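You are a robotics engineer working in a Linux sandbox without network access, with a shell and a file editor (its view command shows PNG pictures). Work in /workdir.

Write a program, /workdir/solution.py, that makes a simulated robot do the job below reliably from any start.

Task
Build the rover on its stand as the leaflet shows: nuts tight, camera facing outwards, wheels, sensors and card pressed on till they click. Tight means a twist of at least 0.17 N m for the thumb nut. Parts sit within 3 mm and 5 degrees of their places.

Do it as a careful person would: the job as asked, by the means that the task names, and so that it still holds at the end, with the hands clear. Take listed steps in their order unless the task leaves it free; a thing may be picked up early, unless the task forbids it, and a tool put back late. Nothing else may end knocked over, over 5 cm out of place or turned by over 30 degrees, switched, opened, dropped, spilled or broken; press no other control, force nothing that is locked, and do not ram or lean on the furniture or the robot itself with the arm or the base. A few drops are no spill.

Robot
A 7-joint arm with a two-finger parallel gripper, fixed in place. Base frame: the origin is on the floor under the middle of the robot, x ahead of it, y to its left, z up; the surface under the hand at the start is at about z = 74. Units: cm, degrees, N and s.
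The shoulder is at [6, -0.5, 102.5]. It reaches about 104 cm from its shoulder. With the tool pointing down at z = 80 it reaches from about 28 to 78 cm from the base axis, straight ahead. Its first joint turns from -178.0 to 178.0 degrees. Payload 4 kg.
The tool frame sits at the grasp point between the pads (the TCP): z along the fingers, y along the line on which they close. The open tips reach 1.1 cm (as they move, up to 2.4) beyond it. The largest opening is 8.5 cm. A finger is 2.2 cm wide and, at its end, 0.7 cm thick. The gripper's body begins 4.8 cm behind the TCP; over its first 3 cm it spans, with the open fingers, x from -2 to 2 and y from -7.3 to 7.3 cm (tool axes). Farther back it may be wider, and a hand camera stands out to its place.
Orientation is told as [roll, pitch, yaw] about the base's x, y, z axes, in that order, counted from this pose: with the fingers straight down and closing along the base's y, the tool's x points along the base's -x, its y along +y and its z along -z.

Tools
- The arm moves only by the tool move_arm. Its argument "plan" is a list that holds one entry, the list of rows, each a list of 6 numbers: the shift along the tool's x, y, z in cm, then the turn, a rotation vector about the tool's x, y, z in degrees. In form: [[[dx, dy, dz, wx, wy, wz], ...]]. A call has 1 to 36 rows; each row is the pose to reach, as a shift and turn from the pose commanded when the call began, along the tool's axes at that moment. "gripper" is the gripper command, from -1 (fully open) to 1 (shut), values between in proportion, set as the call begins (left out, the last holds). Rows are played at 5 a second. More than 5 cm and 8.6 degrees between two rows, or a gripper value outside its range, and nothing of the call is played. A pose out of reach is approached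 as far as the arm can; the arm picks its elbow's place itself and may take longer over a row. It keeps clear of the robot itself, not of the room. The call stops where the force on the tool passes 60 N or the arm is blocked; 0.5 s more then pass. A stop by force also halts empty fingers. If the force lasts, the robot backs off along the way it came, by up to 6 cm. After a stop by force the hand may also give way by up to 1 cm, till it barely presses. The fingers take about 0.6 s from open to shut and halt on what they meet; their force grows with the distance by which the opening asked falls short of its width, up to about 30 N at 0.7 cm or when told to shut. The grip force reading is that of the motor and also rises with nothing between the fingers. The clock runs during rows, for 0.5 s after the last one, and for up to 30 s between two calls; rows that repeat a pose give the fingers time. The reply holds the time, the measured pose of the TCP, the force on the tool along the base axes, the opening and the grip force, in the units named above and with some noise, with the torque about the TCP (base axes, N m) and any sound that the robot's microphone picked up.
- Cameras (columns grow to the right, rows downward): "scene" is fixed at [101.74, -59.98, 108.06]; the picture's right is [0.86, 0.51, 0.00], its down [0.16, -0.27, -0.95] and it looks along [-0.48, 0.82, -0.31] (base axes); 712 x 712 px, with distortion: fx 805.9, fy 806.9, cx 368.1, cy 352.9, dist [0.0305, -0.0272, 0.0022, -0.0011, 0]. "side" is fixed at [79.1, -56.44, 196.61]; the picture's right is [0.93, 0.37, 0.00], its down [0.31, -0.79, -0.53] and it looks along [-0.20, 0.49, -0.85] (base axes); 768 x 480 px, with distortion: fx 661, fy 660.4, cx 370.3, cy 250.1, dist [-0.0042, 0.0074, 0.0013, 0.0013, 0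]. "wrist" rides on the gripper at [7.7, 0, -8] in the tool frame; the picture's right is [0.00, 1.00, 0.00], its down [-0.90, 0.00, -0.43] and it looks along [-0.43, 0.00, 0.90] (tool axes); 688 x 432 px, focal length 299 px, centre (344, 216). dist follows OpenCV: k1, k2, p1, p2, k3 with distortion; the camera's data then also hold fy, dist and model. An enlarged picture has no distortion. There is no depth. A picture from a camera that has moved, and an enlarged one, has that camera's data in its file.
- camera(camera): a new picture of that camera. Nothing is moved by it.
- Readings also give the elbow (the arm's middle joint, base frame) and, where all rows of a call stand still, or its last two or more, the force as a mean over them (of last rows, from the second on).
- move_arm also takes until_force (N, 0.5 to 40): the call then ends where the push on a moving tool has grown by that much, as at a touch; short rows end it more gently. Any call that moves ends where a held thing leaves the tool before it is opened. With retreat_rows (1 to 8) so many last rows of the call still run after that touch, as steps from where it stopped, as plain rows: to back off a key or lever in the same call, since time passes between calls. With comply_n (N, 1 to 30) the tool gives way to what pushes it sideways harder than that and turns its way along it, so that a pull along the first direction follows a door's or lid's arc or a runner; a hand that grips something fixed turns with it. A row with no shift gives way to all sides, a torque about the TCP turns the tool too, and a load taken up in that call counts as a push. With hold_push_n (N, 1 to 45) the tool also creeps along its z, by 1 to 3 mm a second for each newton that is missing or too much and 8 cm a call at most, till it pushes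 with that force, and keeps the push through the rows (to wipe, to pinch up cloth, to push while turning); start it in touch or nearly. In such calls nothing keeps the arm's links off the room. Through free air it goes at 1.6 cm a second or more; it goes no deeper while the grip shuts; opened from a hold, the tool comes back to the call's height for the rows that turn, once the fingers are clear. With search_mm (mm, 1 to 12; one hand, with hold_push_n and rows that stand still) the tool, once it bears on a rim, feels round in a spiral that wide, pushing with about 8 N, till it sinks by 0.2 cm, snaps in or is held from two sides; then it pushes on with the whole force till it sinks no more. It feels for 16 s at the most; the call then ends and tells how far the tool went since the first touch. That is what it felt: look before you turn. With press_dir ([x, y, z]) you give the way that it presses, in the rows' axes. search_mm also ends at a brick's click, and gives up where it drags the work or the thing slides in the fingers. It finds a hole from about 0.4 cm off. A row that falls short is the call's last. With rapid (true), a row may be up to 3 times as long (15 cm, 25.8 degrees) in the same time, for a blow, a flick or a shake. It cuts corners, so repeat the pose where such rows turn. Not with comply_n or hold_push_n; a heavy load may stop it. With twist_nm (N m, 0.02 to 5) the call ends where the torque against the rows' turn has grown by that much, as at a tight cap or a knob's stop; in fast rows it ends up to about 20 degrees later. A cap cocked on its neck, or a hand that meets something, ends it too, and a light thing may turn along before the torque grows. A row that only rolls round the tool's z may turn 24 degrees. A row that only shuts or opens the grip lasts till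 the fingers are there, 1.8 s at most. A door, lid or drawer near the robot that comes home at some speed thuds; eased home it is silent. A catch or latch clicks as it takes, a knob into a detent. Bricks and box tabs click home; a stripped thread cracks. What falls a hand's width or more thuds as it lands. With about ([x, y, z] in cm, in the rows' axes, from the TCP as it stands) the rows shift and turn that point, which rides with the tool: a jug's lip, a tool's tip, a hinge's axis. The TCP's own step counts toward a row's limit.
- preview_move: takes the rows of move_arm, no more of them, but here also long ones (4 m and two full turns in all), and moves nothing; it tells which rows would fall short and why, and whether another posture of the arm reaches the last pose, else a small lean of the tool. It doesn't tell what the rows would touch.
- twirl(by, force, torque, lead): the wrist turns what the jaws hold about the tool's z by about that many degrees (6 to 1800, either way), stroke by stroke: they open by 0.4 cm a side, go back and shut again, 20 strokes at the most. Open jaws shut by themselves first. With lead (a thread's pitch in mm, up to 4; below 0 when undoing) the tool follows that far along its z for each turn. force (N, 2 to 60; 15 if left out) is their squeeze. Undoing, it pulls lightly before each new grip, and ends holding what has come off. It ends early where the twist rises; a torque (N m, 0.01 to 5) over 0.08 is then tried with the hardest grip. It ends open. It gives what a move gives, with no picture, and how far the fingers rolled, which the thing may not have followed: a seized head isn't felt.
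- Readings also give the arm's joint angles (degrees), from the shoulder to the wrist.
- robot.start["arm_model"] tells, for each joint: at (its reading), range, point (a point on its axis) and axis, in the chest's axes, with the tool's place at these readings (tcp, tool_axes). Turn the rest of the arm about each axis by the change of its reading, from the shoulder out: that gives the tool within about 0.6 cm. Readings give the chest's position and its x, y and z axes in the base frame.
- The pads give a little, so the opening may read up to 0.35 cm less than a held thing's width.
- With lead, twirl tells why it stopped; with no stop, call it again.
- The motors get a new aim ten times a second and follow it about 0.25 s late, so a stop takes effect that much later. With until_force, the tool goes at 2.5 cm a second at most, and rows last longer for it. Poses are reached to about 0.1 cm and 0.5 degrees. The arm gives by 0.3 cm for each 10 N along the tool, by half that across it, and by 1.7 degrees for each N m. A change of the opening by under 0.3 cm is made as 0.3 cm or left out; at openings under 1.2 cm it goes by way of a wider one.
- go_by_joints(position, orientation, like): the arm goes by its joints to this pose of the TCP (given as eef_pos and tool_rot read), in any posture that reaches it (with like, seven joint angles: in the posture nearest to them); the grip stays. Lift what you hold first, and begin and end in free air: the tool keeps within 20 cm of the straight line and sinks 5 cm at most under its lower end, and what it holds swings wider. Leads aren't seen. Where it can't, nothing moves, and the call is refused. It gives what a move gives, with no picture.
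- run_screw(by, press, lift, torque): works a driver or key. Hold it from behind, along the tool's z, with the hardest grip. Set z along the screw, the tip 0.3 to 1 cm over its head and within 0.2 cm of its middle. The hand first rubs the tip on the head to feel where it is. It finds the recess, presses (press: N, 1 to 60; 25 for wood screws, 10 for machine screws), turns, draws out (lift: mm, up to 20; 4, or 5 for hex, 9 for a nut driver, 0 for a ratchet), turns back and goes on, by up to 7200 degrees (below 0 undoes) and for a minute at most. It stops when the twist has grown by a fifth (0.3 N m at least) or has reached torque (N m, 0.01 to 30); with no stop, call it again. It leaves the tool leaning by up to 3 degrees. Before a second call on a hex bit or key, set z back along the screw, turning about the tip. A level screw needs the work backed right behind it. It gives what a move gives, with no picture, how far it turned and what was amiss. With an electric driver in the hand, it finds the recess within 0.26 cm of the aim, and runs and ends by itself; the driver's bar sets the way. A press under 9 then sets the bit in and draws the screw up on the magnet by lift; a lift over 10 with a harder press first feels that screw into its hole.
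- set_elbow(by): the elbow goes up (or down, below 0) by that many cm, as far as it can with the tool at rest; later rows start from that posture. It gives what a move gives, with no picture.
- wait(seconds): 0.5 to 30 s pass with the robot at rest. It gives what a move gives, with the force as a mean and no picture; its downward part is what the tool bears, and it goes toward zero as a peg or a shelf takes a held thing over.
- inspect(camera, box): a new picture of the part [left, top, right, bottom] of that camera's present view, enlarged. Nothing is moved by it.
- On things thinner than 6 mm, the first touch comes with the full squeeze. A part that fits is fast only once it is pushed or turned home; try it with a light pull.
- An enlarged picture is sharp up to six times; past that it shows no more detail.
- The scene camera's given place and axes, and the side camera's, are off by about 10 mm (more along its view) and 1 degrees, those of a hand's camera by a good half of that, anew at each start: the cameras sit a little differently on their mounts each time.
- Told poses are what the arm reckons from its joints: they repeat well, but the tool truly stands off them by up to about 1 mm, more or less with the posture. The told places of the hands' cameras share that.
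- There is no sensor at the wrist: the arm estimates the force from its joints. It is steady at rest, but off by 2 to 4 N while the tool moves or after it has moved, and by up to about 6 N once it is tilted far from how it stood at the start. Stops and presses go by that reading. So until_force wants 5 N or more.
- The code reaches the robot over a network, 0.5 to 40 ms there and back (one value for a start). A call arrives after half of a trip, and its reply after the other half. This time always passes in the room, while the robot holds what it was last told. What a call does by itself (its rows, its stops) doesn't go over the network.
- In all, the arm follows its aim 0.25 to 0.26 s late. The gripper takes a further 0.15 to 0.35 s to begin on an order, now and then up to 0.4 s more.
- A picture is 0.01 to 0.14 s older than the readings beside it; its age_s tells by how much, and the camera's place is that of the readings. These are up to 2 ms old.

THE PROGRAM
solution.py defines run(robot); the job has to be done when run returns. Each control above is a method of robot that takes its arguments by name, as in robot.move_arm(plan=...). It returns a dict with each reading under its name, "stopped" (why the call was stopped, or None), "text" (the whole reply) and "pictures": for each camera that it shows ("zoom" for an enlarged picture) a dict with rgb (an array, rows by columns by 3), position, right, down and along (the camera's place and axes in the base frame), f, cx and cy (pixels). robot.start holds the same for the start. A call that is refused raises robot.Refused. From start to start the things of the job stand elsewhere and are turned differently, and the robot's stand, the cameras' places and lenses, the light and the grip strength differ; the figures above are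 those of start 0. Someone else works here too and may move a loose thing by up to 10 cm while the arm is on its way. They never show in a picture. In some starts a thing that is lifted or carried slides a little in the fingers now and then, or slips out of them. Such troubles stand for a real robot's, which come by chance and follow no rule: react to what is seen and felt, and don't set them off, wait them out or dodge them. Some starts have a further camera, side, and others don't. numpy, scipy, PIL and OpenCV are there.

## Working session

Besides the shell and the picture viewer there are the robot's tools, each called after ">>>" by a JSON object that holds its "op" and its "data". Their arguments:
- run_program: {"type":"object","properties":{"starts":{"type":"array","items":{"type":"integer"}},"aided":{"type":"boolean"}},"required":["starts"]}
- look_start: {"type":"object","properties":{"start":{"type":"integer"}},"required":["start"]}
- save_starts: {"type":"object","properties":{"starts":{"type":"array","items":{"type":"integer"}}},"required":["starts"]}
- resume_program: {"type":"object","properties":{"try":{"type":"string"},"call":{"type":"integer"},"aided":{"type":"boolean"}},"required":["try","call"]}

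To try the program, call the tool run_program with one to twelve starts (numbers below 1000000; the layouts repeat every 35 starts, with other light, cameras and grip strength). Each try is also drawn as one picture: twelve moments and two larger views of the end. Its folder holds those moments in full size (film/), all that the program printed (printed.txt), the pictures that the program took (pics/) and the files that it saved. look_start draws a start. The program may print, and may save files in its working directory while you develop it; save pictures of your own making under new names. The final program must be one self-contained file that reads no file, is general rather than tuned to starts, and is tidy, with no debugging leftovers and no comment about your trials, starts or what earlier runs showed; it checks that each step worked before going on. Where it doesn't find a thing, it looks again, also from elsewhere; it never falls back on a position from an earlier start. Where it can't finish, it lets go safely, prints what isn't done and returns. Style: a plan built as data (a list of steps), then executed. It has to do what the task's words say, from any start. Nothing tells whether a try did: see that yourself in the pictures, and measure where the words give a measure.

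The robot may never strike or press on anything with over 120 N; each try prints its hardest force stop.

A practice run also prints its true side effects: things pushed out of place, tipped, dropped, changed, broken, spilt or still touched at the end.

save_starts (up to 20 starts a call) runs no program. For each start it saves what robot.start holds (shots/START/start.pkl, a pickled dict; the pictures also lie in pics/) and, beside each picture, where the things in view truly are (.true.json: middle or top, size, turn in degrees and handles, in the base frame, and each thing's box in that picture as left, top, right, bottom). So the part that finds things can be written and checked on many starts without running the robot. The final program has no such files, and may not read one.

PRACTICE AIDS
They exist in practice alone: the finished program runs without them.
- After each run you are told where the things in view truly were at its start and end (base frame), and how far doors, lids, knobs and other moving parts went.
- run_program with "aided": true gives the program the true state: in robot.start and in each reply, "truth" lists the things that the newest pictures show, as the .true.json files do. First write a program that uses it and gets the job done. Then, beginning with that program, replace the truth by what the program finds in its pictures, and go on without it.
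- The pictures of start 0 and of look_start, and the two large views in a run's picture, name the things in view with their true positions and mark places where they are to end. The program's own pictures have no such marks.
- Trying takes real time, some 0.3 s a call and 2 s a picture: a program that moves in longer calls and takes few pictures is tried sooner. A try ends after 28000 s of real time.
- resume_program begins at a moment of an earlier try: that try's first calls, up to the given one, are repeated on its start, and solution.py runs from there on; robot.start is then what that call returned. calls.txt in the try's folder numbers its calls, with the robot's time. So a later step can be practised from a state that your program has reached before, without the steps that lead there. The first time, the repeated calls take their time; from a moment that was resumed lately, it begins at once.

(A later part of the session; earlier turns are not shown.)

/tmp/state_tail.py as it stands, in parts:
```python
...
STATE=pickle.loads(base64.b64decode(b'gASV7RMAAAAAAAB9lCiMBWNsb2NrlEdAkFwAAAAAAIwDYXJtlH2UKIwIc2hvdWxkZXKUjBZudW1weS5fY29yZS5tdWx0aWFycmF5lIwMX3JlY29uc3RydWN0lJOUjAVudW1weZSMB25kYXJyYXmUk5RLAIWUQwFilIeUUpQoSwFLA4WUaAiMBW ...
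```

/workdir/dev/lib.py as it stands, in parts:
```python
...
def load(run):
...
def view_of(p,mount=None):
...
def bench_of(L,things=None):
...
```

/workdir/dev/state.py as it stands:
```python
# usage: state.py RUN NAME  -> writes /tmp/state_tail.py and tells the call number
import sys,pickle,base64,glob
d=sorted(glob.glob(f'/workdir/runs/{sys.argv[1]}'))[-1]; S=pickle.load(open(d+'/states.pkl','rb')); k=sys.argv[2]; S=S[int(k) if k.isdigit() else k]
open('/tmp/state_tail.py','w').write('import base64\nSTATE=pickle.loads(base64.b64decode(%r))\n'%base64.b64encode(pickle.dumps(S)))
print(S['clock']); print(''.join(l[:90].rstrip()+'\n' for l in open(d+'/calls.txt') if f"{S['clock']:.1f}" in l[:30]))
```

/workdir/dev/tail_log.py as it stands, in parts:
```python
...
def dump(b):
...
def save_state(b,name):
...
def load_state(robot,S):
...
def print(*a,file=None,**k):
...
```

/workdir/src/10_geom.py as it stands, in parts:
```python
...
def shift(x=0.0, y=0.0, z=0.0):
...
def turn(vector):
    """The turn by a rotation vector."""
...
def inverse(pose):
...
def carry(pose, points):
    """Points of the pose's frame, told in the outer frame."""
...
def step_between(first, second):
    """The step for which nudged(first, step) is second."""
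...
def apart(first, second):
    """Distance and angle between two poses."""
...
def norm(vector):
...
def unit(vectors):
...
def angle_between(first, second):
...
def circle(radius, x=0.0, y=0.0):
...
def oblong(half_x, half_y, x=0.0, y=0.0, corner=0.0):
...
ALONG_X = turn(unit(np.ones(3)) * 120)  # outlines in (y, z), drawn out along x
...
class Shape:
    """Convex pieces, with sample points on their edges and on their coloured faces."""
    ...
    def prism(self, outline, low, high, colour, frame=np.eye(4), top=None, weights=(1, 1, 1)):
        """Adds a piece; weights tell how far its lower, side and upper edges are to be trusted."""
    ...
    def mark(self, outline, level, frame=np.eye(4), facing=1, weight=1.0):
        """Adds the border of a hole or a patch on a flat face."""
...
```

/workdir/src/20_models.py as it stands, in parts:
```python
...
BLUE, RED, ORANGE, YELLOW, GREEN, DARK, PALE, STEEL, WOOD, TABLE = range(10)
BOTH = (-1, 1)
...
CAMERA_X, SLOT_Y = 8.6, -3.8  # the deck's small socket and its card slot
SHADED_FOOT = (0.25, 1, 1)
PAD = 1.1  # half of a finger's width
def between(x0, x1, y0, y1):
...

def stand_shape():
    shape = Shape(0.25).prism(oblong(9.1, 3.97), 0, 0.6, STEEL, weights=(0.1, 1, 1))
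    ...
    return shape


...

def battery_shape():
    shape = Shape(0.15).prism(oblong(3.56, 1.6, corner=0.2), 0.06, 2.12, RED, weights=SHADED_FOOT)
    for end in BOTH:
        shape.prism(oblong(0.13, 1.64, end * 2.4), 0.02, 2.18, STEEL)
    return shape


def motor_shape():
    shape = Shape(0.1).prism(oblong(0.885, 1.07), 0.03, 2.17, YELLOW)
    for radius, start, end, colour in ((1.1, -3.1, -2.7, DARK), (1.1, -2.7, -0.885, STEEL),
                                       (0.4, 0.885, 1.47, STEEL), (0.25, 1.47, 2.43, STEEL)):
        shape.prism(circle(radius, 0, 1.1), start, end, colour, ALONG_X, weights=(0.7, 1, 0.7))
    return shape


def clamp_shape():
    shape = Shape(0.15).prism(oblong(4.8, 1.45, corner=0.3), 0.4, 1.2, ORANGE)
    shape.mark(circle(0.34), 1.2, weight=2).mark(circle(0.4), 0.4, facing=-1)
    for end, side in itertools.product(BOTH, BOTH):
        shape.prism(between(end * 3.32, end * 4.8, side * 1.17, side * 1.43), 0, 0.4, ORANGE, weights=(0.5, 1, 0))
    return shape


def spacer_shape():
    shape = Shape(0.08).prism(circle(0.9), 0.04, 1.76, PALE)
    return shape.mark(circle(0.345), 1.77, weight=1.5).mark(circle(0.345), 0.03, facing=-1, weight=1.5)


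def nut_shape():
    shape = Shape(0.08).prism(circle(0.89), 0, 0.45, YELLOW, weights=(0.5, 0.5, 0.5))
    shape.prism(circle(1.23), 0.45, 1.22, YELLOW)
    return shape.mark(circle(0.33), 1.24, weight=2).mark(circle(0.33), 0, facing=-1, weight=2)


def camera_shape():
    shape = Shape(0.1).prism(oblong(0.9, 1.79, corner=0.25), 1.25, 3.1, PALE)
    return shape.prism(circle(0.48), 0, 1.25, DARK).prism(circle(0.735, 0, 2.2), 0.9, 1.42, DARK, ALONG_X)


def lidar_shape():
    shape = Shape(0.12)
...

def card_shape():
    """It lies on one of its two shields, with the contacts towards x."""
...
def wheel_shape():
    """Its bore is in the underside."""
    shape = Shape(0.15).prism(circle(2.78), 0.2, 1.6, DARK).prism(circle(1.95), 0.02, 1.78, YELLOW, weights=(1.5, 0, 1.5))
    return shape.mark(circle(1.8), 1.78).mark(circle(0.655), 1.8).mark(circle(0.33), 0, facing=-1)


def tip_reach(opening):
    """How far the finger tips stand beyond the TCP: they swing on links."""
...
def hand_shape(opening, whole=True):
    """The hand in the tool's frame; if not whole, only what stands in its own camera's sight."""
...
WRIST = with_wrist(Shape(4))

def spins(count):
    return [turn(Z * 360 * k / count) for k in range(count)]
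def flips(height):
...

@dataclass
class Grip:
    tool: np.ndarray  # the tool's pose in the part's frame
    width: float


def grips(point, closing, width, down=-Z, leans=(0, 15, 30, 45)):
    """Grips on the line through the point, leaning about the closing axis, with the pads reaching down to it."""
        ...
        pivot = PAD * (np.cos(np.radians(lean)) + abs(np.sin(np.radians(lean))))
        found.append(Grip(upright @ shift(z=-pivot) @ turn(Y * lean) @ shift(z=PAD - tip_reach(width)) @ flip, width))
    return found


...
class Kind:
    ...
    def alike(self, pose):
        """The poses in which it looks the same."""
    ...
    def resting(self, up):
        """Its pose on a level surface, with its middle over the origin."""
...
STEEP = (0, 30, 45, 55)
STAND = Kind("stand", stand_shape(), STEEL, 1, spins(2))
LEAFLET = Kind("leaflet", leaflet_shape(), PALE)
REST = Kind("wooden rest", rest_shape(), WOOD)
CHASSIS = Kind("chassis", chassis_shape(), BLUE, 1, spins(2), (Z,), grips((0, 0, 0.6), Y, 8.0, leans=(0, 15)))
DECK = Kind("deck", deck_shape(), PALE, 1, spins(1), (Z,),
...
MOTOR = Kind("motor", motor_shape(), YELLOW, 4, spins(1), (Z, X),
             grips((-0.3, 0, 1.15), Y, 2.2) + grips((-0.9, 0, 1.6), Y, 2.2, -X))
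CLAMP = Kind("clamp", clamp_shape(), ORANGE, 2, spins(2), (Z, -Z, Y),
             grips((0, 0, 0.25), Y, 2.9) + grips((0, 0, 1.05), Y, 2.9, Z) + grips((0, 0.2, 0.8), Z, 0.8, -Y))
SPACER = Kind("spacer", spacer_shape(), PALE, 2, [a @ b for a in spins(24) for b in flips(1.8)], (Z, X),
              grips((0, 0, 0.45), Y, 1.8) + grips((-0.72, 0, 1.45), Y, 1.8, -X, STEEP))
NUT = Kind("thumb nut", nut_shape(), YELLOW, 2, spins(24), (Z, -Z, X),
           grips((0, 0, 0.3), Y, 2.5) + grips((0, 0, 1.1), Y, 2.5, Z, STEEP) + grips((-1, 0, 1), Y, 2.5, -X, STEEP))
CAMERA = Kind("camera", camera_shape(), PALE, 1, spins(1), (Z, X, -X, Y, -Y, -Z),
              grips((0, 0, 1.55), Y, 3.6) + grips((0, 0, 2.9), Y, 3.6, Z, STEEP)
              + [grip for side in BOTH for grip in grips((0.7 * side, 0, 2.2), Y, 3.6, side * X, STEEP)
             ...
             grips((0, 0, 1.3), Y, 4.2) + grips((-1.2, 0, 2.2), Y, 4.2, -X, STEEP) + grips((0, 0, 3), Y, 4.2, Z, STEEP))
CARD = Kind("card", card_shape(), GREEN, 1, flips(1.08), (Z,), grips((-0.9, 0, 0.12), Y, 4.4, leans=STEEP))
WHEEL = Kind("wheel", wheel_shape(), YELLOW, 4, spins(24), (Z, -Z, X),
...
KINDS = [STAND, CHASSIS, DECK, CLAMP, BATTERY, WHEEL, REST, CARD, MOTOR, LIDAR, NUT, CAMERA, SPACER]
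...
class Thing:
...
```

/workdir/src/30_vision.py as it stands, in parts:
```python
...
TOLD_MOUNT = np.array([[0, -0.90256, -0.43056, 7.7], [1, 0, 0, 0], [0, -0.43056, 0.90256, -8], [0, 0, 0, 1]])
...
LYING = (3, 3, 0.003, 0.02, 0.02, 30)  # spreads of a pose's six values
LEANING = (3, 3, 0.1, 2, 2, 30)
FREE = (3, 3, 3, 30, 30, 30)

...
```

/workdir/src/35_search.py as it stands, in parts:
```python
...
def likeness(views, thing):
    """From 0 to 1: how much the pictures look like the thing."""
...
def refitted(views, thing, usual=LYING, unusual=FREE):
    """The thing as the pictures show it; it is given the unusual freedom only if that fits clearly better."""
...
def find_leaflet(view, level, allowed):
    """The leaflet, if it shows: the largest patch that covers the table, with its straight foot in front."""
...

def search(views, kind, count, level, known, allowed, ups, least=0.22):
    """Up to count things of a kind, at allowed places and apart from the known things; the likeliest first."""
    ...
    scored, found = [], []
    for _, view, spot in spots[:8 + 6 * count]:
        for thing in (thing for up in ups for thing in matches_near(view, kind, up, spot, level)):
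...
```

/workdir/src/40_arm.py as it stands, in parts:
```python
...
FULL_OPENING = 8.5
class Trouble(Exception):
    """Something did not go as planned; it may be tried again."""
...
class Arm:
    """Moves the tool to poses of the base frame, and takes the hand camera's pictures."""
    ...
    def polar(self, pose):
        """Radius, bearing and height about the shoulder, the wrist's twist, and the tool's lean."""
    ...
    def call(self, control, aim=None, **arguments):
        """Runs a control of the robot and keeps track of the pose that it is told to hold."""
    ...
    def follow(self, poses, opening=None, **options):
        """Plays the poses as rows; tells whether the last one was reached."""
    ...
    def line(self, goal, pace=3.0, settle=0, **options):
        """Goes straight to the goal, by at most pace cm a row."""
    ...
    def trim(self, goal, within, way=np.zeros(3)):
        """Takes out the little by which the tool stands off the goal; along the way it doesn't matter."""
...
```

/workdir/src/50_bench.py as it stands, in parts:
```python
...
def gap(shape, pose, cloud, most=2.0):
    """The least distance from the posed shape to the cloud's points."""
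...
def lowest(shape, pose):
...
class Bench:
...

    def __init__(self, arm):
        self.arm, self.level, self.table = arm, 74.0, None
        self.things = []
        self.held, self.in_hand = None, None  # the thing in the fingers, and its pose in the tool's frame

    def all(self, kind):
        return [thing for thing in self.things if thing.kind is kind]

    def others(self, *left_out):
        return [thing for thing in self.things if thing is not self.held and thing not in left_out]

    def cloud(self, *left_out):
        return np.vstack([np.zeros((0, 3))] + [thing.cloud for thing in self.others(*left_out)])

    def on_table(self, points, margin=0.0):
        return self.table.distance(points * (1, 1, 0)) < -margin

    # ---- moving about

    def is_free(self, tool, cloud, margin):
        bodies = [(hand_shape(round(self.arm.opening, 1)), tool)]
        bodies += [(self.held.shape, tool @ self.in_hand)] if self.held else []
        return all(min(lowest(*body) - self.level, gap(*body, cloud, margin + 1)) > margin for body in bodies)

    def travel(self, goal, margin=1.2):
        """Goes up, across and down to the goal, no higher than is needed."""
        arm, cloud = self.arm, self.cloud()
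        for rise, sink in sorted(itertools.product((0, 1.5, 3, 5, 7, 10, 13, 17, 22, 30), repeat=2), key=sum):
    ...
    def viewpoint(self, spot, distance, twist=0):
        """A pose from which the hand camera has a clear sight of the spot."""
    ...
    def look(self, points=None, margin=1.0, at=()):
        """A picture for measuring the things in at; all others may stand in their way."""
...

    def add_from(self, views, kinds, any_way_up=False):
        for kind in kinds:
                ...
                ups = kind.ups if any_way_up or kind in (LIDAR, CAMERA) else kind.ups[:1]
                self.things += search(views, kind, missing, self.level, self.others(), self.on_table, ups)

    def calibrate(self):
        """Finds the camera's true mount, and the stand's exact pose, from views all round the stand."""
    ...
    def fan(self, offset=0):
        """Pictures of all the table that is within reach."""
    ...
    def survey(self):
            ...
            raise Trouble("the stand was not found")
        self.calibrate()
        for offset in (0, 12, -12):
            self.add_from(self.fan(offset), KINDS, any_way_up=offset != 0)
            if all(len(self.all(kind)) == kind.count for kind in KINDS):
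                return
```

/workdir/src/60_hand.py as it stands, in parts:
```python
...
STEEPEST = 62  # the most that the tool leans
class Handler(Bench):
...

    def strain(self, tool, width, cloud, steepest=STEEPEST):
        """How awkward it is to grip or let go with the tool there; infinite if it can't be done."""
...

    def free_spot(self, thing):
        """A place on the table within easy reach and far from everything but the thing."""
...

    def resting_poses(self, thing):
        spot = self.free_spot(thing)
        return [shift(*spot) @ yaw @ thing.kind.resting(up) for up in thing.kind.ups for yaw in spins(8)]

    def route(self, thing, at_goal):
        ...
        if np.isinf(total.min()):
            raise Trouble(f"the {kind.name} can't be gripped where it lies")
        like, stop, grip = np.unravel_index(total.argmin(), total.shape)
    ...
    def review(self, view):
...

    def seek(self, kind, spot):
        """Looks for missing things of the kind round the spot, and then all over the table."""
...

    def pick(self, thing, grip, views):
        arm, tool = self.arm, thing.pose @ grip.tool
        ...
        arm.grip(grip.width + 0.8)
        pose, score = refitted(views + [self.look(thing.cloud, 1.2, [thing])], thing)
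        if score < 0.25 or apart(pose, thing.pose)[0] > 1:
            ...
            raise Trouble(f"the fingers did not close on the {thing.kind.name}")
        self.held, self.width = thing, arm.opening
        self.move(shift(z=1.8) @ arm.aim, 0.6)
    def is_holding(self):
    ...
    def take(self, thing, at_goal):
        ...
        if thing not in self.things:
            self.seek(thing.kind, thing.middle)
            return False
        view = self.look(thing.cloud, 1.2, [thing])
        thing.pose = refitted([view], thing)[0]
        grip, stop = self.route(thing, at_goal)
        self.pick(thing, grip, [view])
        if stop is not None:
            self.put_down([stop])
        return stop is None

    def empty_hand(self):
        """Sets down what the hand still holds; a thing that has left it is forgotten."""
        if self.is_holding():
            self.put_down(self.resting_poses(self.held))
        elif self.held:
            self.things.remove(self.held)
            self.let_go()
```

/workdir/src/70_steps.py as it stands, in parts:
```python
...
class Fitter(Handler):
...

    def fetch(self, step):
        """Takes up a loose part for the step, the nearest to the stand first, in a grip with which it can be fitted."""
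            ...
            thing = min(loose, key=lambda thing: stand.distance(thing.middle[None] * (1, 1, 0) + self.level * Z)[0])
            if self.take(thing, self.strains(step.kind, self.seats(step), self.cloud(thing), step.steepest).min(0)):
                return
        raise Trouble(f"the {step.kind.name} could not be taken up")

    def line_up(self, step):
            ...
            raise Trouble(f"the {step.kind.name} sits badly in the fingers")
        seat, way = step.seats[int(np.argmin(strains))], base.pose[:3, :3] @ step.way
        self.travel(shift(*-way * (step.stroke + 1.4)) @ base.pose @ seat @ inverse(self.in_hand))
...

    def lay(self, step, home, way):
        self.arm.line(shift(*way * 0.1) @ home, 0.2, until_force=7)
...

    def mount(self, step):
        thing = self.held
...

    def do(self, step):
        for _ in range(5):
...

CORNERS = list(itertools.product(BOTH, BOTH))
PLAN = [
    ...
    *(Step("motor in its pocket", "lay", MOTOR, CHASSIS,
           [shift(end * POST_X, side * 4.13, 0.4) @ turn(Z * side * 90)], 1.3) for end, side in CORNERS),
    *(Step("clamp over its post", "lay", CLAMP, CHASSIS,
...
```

```bash
cd /workdir; python - <<'EOF'
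def sub(s,a,b):
    assert a in s, a
    return s.replace(a,b)
def block(s,a,b,new):
    return s[:s.index(a)]+new+s[s.index(b):]
p='src/20_models.py'; s=open(p).read()
s=block(s,"def battery_shape","def card_shape",'''def battery_shape():
    shape = Shape(0.15).prism(oblong(3.555, 1.62, corner=0.2), 0.15, 2.1, RED, weights=SHADED_FOOT)
    for end in BOTH:
        shape.prism(oblong(0.13, 1.625, end * 2.41), 0.01, 2.2, STEEL)
    return shape


def motor_shape():
    shape = Shape(0.1).prism(oblong(0.88, 1.08), 0.04, 2.14, YELLOW)
    for radius, start, end, colour in ((1.1, -3.06, -2.72, DARK), (1.1, -2.72, -0.88, STEEL),
                                       (0.4, 0.88, 1.44, STEEL), (0.25, 1.44, 2.44, STEEL)):
        shape.prism(circle(radius, 0, 1.11), start, end, colour, ALONG_X, weights=(0.7, 1, 0.7))
    return shape


def clamp_shape():
    shape = Shape(0.15).prism(oblong(4.8, 1.45, corner=0.3), 0.44, 1.235, ORANGE)
    shape.mark(circle(0.335), 1.25, weight=2).mark(circle(0.4), 0.43, facing=-1)
    for end, side in itertools.product(BOTH, BOTH):
        shape.prism(between(end * 3.32, end * 4.8, side * 1.17, side * 1.43), 0, 0.44, ORANGE, weights=(0.5, 1, 0))
    return shape


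def spacer_shape():
    shape = Shape(0.08).prism(circle(0.91), 0.05, 1.77, PALE)
    for face in flips(SPACER_HEIGHT):
        shape.mark(circle(0.878), 1.83, face).mark(circle(0.397), 1.83, face).mark(circle(0.337), 1.76, face)
    return shape


def nut_shape():
    shape = Shape(0.08).prism(circle(0.89), 0, 0.53, YELLOW, weights=(0.5, 0.5, 0.5))
    shape.prism(circle(1.225), 0.53, 1.29, YELLOW)
    return shape.mark(circle(0.33), 1.29, weight=2).mark(circle(0.33), 0, facing=-1, weight=2)


def camera_shape():
    shape = Shape(0.1).prism(oblong(0.895, 1.79, corner=0.25), 1.3, 3.13, PALE)
    return shape.prism(circle(0.48), 0, 1.3, DARK).prism(circle(0.74, 0, 2.21), 0.895, 1.41, DARK, ALONG_X)


def lidar_shape():
    shape = Shape(0.12)
    for radius, low, high in ((0.79, 0, 1.12), (2.11, 1.12, 2.43), (2.06, 3.3, 3.76)):
        shape.prism(circle(radius), low, high, DARK)
    shape.prism(circle(1.95), 2.43, 3.3, DARK, weights=(0.3, 1, 0))
    return shape.prism(circle(2.06), 3.76, 3.99, DARK, top=circle(1.89), weights=(0, 0, 1))


''')
s=sub(s,'''    shape = Shape(0.15).prism(circle(2.78), 0.2, 1.6, DARK).prism(circle(1.95), 0.02, 1.78, YELLOW, weights=(1.5, 0, 1.5))
    return shape.mark(circle(1.8), 1.78).mark(circle(0.655), 1.8)''','''    shape = Shape(0.15).prism(circle(2.8), 0.2, 1.6, DARK)
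    shape.prism(circle(1.99), 0.02, 1.78, YELLOW, weights=(1.5, 0, 1.5))
    return shape.mark(circle(1.8), 1.76).mark(circle(0.66), 1.81)''')
s=sub(s,"SHADED_FOOT = ","SPACER_HEIGHT = 1.82\nSHADED_FOOT = ")
sp=s[s.index("def spins"):s.index("@dataclass\nclass Grip")]
s=s.replace(sp,"").replace("def stand_shape",sp+"def stand_shape")
s=sub(s,"for b in flips(1.8)]","for b in flips(SPACER_HEIGHT)]")
s=sub(s,"    width: float\n","    width: float\n    strain: float  # how much less it is liked\n")
s=sub(s,"down=-Z, leans=(0, 15, 30, 45)):","down=-Z, leans=(0, 15, 30, 45), strain=0):")
s=sub(s,"        found.append(Grip(upright @ shift(z=-pivot) @ turn(Y * lean) @ shift(z=PAD - tip_reach(width)) @ flip, width))\n    return found\n",
"""        tool = upright @ shift(z=-pivot) @ turn(Y * lean) @ shift(z=PAD - tip_reach(width)) @ flip
        found.append(Grip(tool, width, strain))
    return found


def makeshifts(closing, width, *points):
    \"\"\"Grips for a part that lies too close to something else for the usual ones.\"\"\"
    return [grip for point in points for grip in grips(point, closing, width, leans=(0, 30), strain=3)]
""")
s=sub(s,"grips((-0.9, 0, 1.6), Y, 2.2, -X))","grips((-0.9, 0, 1.6), Y, 2.2, -X)\n             + makeshifts(X, 5.5, (-0.3, 0, 0.5)) + makeshifts(Y, 2.2, (-2.2, 0, 0.7)))")
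s=sub(s,"grips((0, 0.2, 0.8), Z, 0.8, -Y))","grips((0, 0.2, 0.8), Z, 0.8, -Y)\n             + makeshifts(Y, 2.9, *((x, 0, z) for x in (-3.6, -2, 2, 3.6) for z in (0.25, 0.75)), (0, 0, 0.75)))")
s=sub(s,"grips((0, 0, 1.55), Y, 3.6) + grips((0, 0, 2.9), Y, 3.6, Z, STEEP)","grips((0, 0, 1.55), Y, 3.6) + grips((0, 0, 2.9), Y, 3.6, Z, STEEP) + makeshifts(X, 2.3, (0.25, 0, 1.55))")
s=sub(s,"(Z,), grips((-0.9, 0, 0.12), Y, 4.4, leans=STEEP))","(Z,),\n            grips((-0.9, 0, 0.12), Y, 4.4, leans=STEEP) + makeshifts(X, 4.2, (0, 0, 0.12)))")
s=sub(s,"def tip_reach",'''def rover_shape():
    """About the room that the finished rover takes, in the stand's frame."""
    return Shape(0.4).prism(oblong(8, 6.6), 3, 6.5, BLUE).prism(oblong(10, 4.6), 8.2, 11, PALE)


def tip_reach''')
s=sub(s,'CHASSIS = Kind(','ROVER = Kind("rover", rover_shape(), BLUE)\nCHASSIS = Kind(')
open(p,'w').write(s)

p='src/30_vision.py'; s=open(p).read(); s=sub(s,"LEANING = (3, 3, 0.1, 2, 2, 30)\n",""); open(p,'w').write(s)

p='src/50_bench.py'; s=open(p).read()
s=block(s,"    def on_table","    # ---- moving about",'''    def on_table(self, points):
        """Which points are over the table, and neither at the leaflet's foot nor behind it."""
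        inside = self.table.distance(points * (1, 1, 0)) < 0
        for leaflet in self.all(LEAFLET):
            back, aside, _ = carry(inverse(leaflet.pose), points).T
            inside &= (back < -0.7) | (abs(aside) > 21.8)
        return inside

''')
s=sub(s,"def add_from(self, views, kinds, any_way_up=False):","def add_from(self, views, kinds, any_way_up=False, least=0.25):")
s=sub(s,"self.on_table, ups)","self.on_table, ups, least)")
s=block(s,"        self.calibrate()\n","            if all(len(self.all(kind))",'''        self.calibrate()
        view.mount, self.things = self.arm.mount, self.all(STAND)
        self.things += find_leaflet(view, self.level, self.on_table)
        for offset, least in ((0, 0.3), (12, 0.3), (-12, 0.22)):
            self.add_from(self.fan(offset), KINDS, offset != 0, least)
''')
open(p,'w').write(s)
p='src/35_search.py'; s=open(p).read(); s=sub(s,"ups, least=0.22):","ups, least):"); s=sub(s,"spots[:8 + 6 * count]","spots[:14 + 6 * count]"); open(p,'w').write(s)

p='src/60_hand.py'; s=open(p).read()
s=block(s,"    def strain(","    def free_spot",'''    def __init__(self, arm):
        super().__init__(arm)
        self.width = 0.0  # the opening with which the held thing was taken
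        self.mishaps = []  # poses of the tool in which a grip has failed

    def strain(self, tool, width, cloud, steepest=STEEPEST):
        """How awkward it is to grip or let go with the tool there; infinite if it can't be done."""
        lean, hand = angle_between(tool[:3, 2], -Z), hand_shape(round(width + 0.8, 1))
        if lean > steepest or lowest(hand_shape(round(width, 1)), tool) < self.level + 0.06:
            return np.inf
        slack = min(self.arm.slack(tool), self.arm.slack(shift(z=5) @ tool))
        headroom = gap(WRIST, tool, cloud, 4) - 0.5 if slack > 0 else 0
        room = min(gap(hand, shift(z=z) @ tool, cloud, 1) for z in (0, 1.2, 3)) if headroom > 0 else 0
        if room < 0.05:
            return np.inf
        failures = sum(np.less(apart(tool, mishap), (1.5, 20)).all() for mishap in self.mishaps)
        return ((lean / 30) ** 2 + 0.3 * (self.arm.polar(tool)[3] / 180) ** 2 + max(0, 3 - slack) / 2
                + 0.4 / room + 2 / headroom + 10 * failures)

    def strains(self, kind, poses, cloud, steepest=STEEPEST):
        """The strain for each pose (rows) and each of the kind's grips (columns)."""
        offsets = cloud - carry(poses[0], kind.shape.middle)
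        near = cloud[np.linalg.norm(offsets[:, :2], axis=1) < kind.shape.radius + 9 + 3 * offsets[:, 2]]
        return np.array([[self.strain(pose @ grip.tool, grip.width, near, steepest) + grip.strain
                          for grip in kind.grips] for pose in poses])

''')
s=block(s,"        pose, score = refitted(views + [self.look(thing.cloud, 1.2","        self.held, self.width = thing",'''        view = self.look(thing.cloud, 1.2, [thing])
        pose = refitted(views + [view], thing)[0]
        if likeness([view], Thing(thing.kind, pose)) < 0.2 or apart(pose, thing.pose)[0] > 1:
            raise Trouble(f"the {thing.kind.name} is not where it was")
        thing.pose, tool = pose, pose @ grip.tool
        arm.line(shift(z=-0.7) @ above @ tool, 1)
        if not arm.line(tool, 0.35, until_force=6):
            self.mishaps.append(tool)
            raise Trouble(f"the fingers met something on their way to the {thing.kind.name}")
        arm.trim(tool, 0.1)
        self.in_hand = inverse(arm.pose) @ thing.pose
        self.in_hand[1, 3] = inverse(grip.tool)[1, 3]
        arm.grip(grip.width - 1.1)
        if not -0.5 < arm.opening - grip.width < 0.25:
            self.mishaps.append(tool)
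            arm.grip(grip.width + 0.8)
            raise Trouble(f"the fingers did not close on the {thing.kind.name}")
''')
s=sub(s,'''    def empty_hand(self):''','''    def set_aside(self, thing):
        """Takes the thing to a free place."""
        stops, cloud = self.resting_poses(thing, [thing.pose[2, :3]]), self.cloud(thing)
        if self.take(thing, self.strains(thing.kind, stops, cloud).min(0)):
            self.put_down(stops)

    def empty_hand(self):''')
s=sub(s,'''    def resting_poses(self, thing):
        spot = self.free_spot(thing)
        return [shift(*spot) @ yaw @ thing.kind.resting(up) for up in thing.kind.ups for yaw in spins(8)]''','''    def resting_poses(self, thing):
        spot = self.free_spot(thing)
        return [shift(*spot) @ yaw @ thing.kind.resting(up) for up in thing.kind.ups for yaw in spins(8)]''')
s=sub(s,'''        stops, cloud = self.resting_poses(thing, [thing.pose[2, :3]]), self.cloud(thing)
        if self.take(thing, self.strains(thing.kind, stops, cloud).min(0)):
            self.put_down(stops)''','''        stops = self.resting_poses(thing)[:8]
        if self.take(thing, self.strains(thing.kind, stops, self.cloud(thing)).min(0)):
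            self.put_down(stops)''')
open(p,'w').write(s)

p='src/70_steps.py'; s=open(p).read()
s=sub(s,'''    def fetch(self, step):''','''    def in_the_way(self, thing):
        """Whether the loose part lies where the rover would hinder the hand from taking it."""
        rover = Thing(ROVER, self.all(STAND)[0].pose)
        distance = rover.distance(thing.cloud * (1, 1, 0) + (self.level + 4) * Z).min()
        if thing.fitted or thing.kind is CHASSIS or not thing.kind.grips or distance > 10:
            return False
        now, then = (self.strains(thing.kind, thing.kind.alike(thing.pose), cloud).min()
                     for cloud in (self.cloud(thing), np.vstack([self.cloud(thing), rover.cloud])))
        return distance < 1 or then > now + 1.5

    def make_room(self):
        for _ in range(20):
            things = [thing for thing in self.things if self.in_the_way(thing)]
            if not things:
                return
            self.set_aside(min(things, key=self.least_strain))

    def fetch(self, step):''')
s=block(s,"    def lay(self","    def mount(self",'''    def enter(self, home, way, depth):
        """Moves the part on till it touches; if that is more than depth before home, it feels for the opening."""
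        arm = self.arm
        arm.line(shift(*way * 0.1) @ home, 0.15, until_force=6)
        if self.shortfall(home, way) > depth and self.is_holding():
            arm.follow([arm.aim] * 2, hold_push_n=9, search_mm=2.5, press_dir=(way @ home[:3, :3]).tolist())
            arm.line(shift(*way * 1.5) @ arm.aim, 0.15, until_force=6)
        return self.shortfall(home, way) < depth and self.is_holding()

    def lay(self, step, home, way):
        return self.enter(home, way, 0.25)

    def press(self, step, home, way):
        arm, clicks = self.arm, self.arm.clicks
        if self.enter(home, way, step.stroke - 0.35):
            for force in (28, 38):
                arm.line(shift(*way * force / 10) @ arm.aim, force / 190, until_force=force)
                if arm.clicks > clicks:
                    break
        return arm.clicks > clicks

    def screw(self, step, home, way):
        """Starts the nut on its thread, spins it down in quick strokes and tightens it."""
        arm, seat, half = self.arm, home @ self.in_hand, NUT_STROKE // 2
        if not self.enter(home, way, step.stroke - 0.05):
            return False
        on_thread = shift(z=self.shortfall(home, way) - 0.08) @ seat
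        angles = [*range(0, half, 7), *range(half, -half, -7)]
        arm.follow([on_thread @ turn(Z * angle) @ inverse(self.in_hand) for angle in angles], twist_nm=0.4)
        self.let_go()
        start = min((seat @ turn(Z * half) @ grip.tool for grip in NUT.grips if grip.tool[2, 2] < -0.999),
                    key=lambda tool: apart(tool, home)[1])
        self.move(start, 1)
        arm.trim(start, 0.05)
        rolls = np.linspace(-NUT_STROKE, NUT_STROKE, 9).clip(0)
        for sense, opening in itertools.islice(itertools.cycle([(1, self.width - 0.8), (-1, self.width + 0.8)]), 42):
            if not arm.follow([arm.aim @ turn(Z * sense * roll) for roll in rolls], opening, twist_nm=0.4):
                break
        arm.grip(self.width + 0.9)
        for _ in range(30):
            self.move(start, 1)
            if arm.call("twirl", by=NUT_STROKE, force=20, torque=NUT_TORQUE, lead=NUT_PITCH)["stopped"]:
                break
        if "torque" not in str(arm.reply["stopped"]):
            raise Trouble("the nut does not get tight")
        return True

''')
s=sub(s,"base.pose[:3, :3] @ step.way","base.pose[:3, :3] @ unit(step.way)")
s=sub(s,"@ turn(Z * side * 90)], 1.3) for end, side in CORNERS),","@ turn(Z * side * 90)], 1.3, (0, 0.12 * side, -1))\n      for end, side in CORNERS),")
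s=sub(s,"side * 4.13","side * 4.1")
s=block(s,"    def do(self, step):","CORNERS = ",'''    def persist(self, title, work, *arguments):
        """Tries the work a few times, each time with an empty hand and after looking for what has gone missing."""
        for _ in range(5):
            try:
                spot = self.arm.pose[:3, 3] * (1, 1, 0) + self.level * Z
                self.empty_hand()
                self.seek(spot)
                return work(*arguments)
            except Trouble as trouble:
                print(f"{title}: {trouble}")
        raise Trouble("it failed again and again")

    def do(self, step):
        self.fetch(step)
        self.mount(step)


''')
open(p,'w').write(s)
p='src/60_hand.py'; s=open(p).read()
s=block(s,"    def seek(","    def pick(",'''    def seek(self, spot):
        """Looks for missing parts round the spot, and then all over the table."""
        for distance, twist in ((20, 0), (14, 90), (14, -90)):
            if self.missing():
                self.travel(self.viewpoint(spot, distance, twist))
                self.arm.grip(FULL_OPENING)
                self.review(self.look())
        for offset in (0, 12):
            if self.missing():
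                self.add_from(self.fan(offset), KINDS, any_way_up=True)

''')
s=sub(s,"self.seek(thing.kind, thing.middle)","self.seek(thing.middle)")
s=sub(s,"    def free_spot",'''    def least_strain(self, thing, *left_out):
        return self.strains(thing.kind, thing.kind.alike(thing.pose), self.cloud(thing, *left_out)).min()

    def free_spot''')
open(p,'w').write(s)
p='src/50_bench.py'; s=open(p).read()
s=sub(s,"    def others(self",'''    def missing(self):
        return [kind for kind in KINDS if kind.grips and len(self.all(kind)) < kind.count]

    def others(self''')
s=sub(s,"            if all(len(self.all(kind)) == kind.count for kind in KINDS):\n","            if not self.missing():\n")
open(p,'w').write(s)
p='src/70_steps.py'; s=open(p).read()
s=sub(s,'''        now, then = (self.strains(thing.kind, thing.kind.alike(thing.pose), cloud).min()
                     for cloud in (self.cloud(thing), np.vstack([self.cloud(thing), rover.cloud])))
        return distance < 1 or then > now + 1.5
''','''        now, then = (self.strains(thing.kind, thing.kind.alike(thing.pose), cloud).min()
                     for cloud in (rover.cloud[:0], rover.cloud))
        return distance < 1 or then > now + 1.5
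''')
s=sub(s,'''            if self.take(thing, self.strains(step.kind, self.seats(step), self.cloud(thing), step.steepest).min(0)):
                return
''','''            if self.take(thing, self.strains(step.kind, self.seats(step), self.cloud(thing), step.steepest).min(0)):
                return
''')
open(p,'w').write(s)
p='src/60_hand.py'; s=open(p).read()
s=sub(s,'''        grip, stop = self.route(thing, at_goal)
''','''        if np.isinf(self.least_strain(thing)):
            self.set_aside(self.hindrance(thing))
            return False
        grip, stop = self.route(thing, at_goal)
''')
s=sub(s,'''    def set_aside(self''','''    def hindrance(self, thing):
        """The nearest loose part that can be taken away from beside the thing."""
        for other in sorted(self.others(thing), key=lambda other: other.distance(thing.cloud).min())[:3]:
            if other.kind.grips and not other.fitted and other.distance(thing.cloud).min() < 4:
                if np.isfinite(self.least_strain(other)):
                    return other
        raise Trouble(f"the {thing.kind.name} can't be gripped where it lies")

    def set_aside(self''')
s=sub(s,'''            raise Trouble(f"the {kind.name} can't be gripped where it lies")''','''            raise Trouble(f"no grip takes the {kind.name} to its goal")''')
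open(p,'w').write(s)
EOF
cat > dev/tail_a.py <<'EOF'
def run(robot):
    global BENCH
    t=time.time()
    if 'STATE' in globals(): b=BENCH=load_state(robot,STATE); arm=b.arm
    else: arm=Arm(robot); b=BENCH=Fitter(arm)
    try:
        if FROM<-1:
            b.survey(); save_state(b,-1)
            print(' ',step_between(TOLD_MOUNT,arm.mount),round(b.level,3),' '.join(f'{t.kind.name[:3]}{t.score:.2f}' for t in b.things))
        if FROM<0: b.persist('room',b.make_room); save_state(b,0)
        for i,step in list(enumerate(PLAN))[max(0,FROM):TO]:
            print(' ==',i,step.title,arm.reply['clock']); b.persist(step.title,b.do,step); save_state(b,i+1)
        print('ALL DONE',round(time.time()-t))
    except Trouble as e: print('FAILED',e)
    except Exception: print(traceback.format_exc())
    dump(b)
EOF
sed -i "s/int(k) if k.isdigit() else k/int(k) if k.lstrip('-').isdigit() else k/" dev/state.py
cd dev; cat > t1.py <<'EOF'
from lib import *
for s in (35,36,37,39,40,41):
    L=load(f'021_start{s}'); S=pickle.load(open(f'../runs/021_start{s}/states.pkl','rb'))[0]; b=bench_of(L,S['things']); t0=time.time()
    print(s,[(t.kind.name,carry(inverse(b.all(STAND)[0].pose),t.middle)[:2].round(1).tolist(),round(b.least_strain(t),1)) for t in b.things if b.in_the_way(t)],round(time.time()-t0,1),[(t.kind.name,round(b.least_strain(t),1)) for t in b.things if t.kind.grips and b.least_strain(t)>4])
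    if s==36:
        b.things=b.all(STAND); v=view_of(L['pics'][2],L['mount']); b.things+=find_leaflet(v,b.level,b.on_table); b.add_from([view_of(p) for p in L['pics'][9:16]],KINDS,False,.3); print(' '.join(f'{t.kind.name[:3]}{t.score:.2f}' for t in b.things[1:]))
EOF
python t1.py
```

```text
35 [('card', [13.0, -7.6], np.float64(1.0)), ('motor', [-10.8, -7.5], np.float64(1.0)), ('thumb nut', [-6.5, 5.3], np.float64(2.2))] 2.2 []
36 [('clamp', [16.4, -5.5], np.float64(1.0)), ('thumb nut', [-14.6, -1.1], np.float64(1.0))] 1.1 [('spacer', np.float64(4.2))]
lea0.50 cha0.52 dec0.68 cla0.66 cla0.62 bat0.64 whe0.55 whe0.54 whe0.53 whe0.51 woo0.69 car0.65 mot0.44 mot0.42 mot0.41 mot0.41 lid0.57 thu0.65 thu0.60 cam0.64 spa0.73 spa0.63
37 [('clamp', [11.0, 4.8], np.float64(4.0)), ('thumb nut', [-7.8, -8.0], np.float64(1.0))] 1.8 [('lidar', np.float64(4.9))]
39 [('wheel', [1.1, -8.9], np.float64(1.0)), ('card', [14.2, -16.2], np.float64(2.0)), ('thumb nut', [15.6, -5.7], np.float64(1.2)), ('camera', [-5.8, -7.9], np.float64(1.0)), ('spacer', [-9.0, 8.7], np.float64(1.0))] 2.3 []
40 [] 1.1 [('spacer', np.float64(inf))]
41 [('spacer', [-13.7, -1.9], np.float64(1.0))] 1.5 []
```

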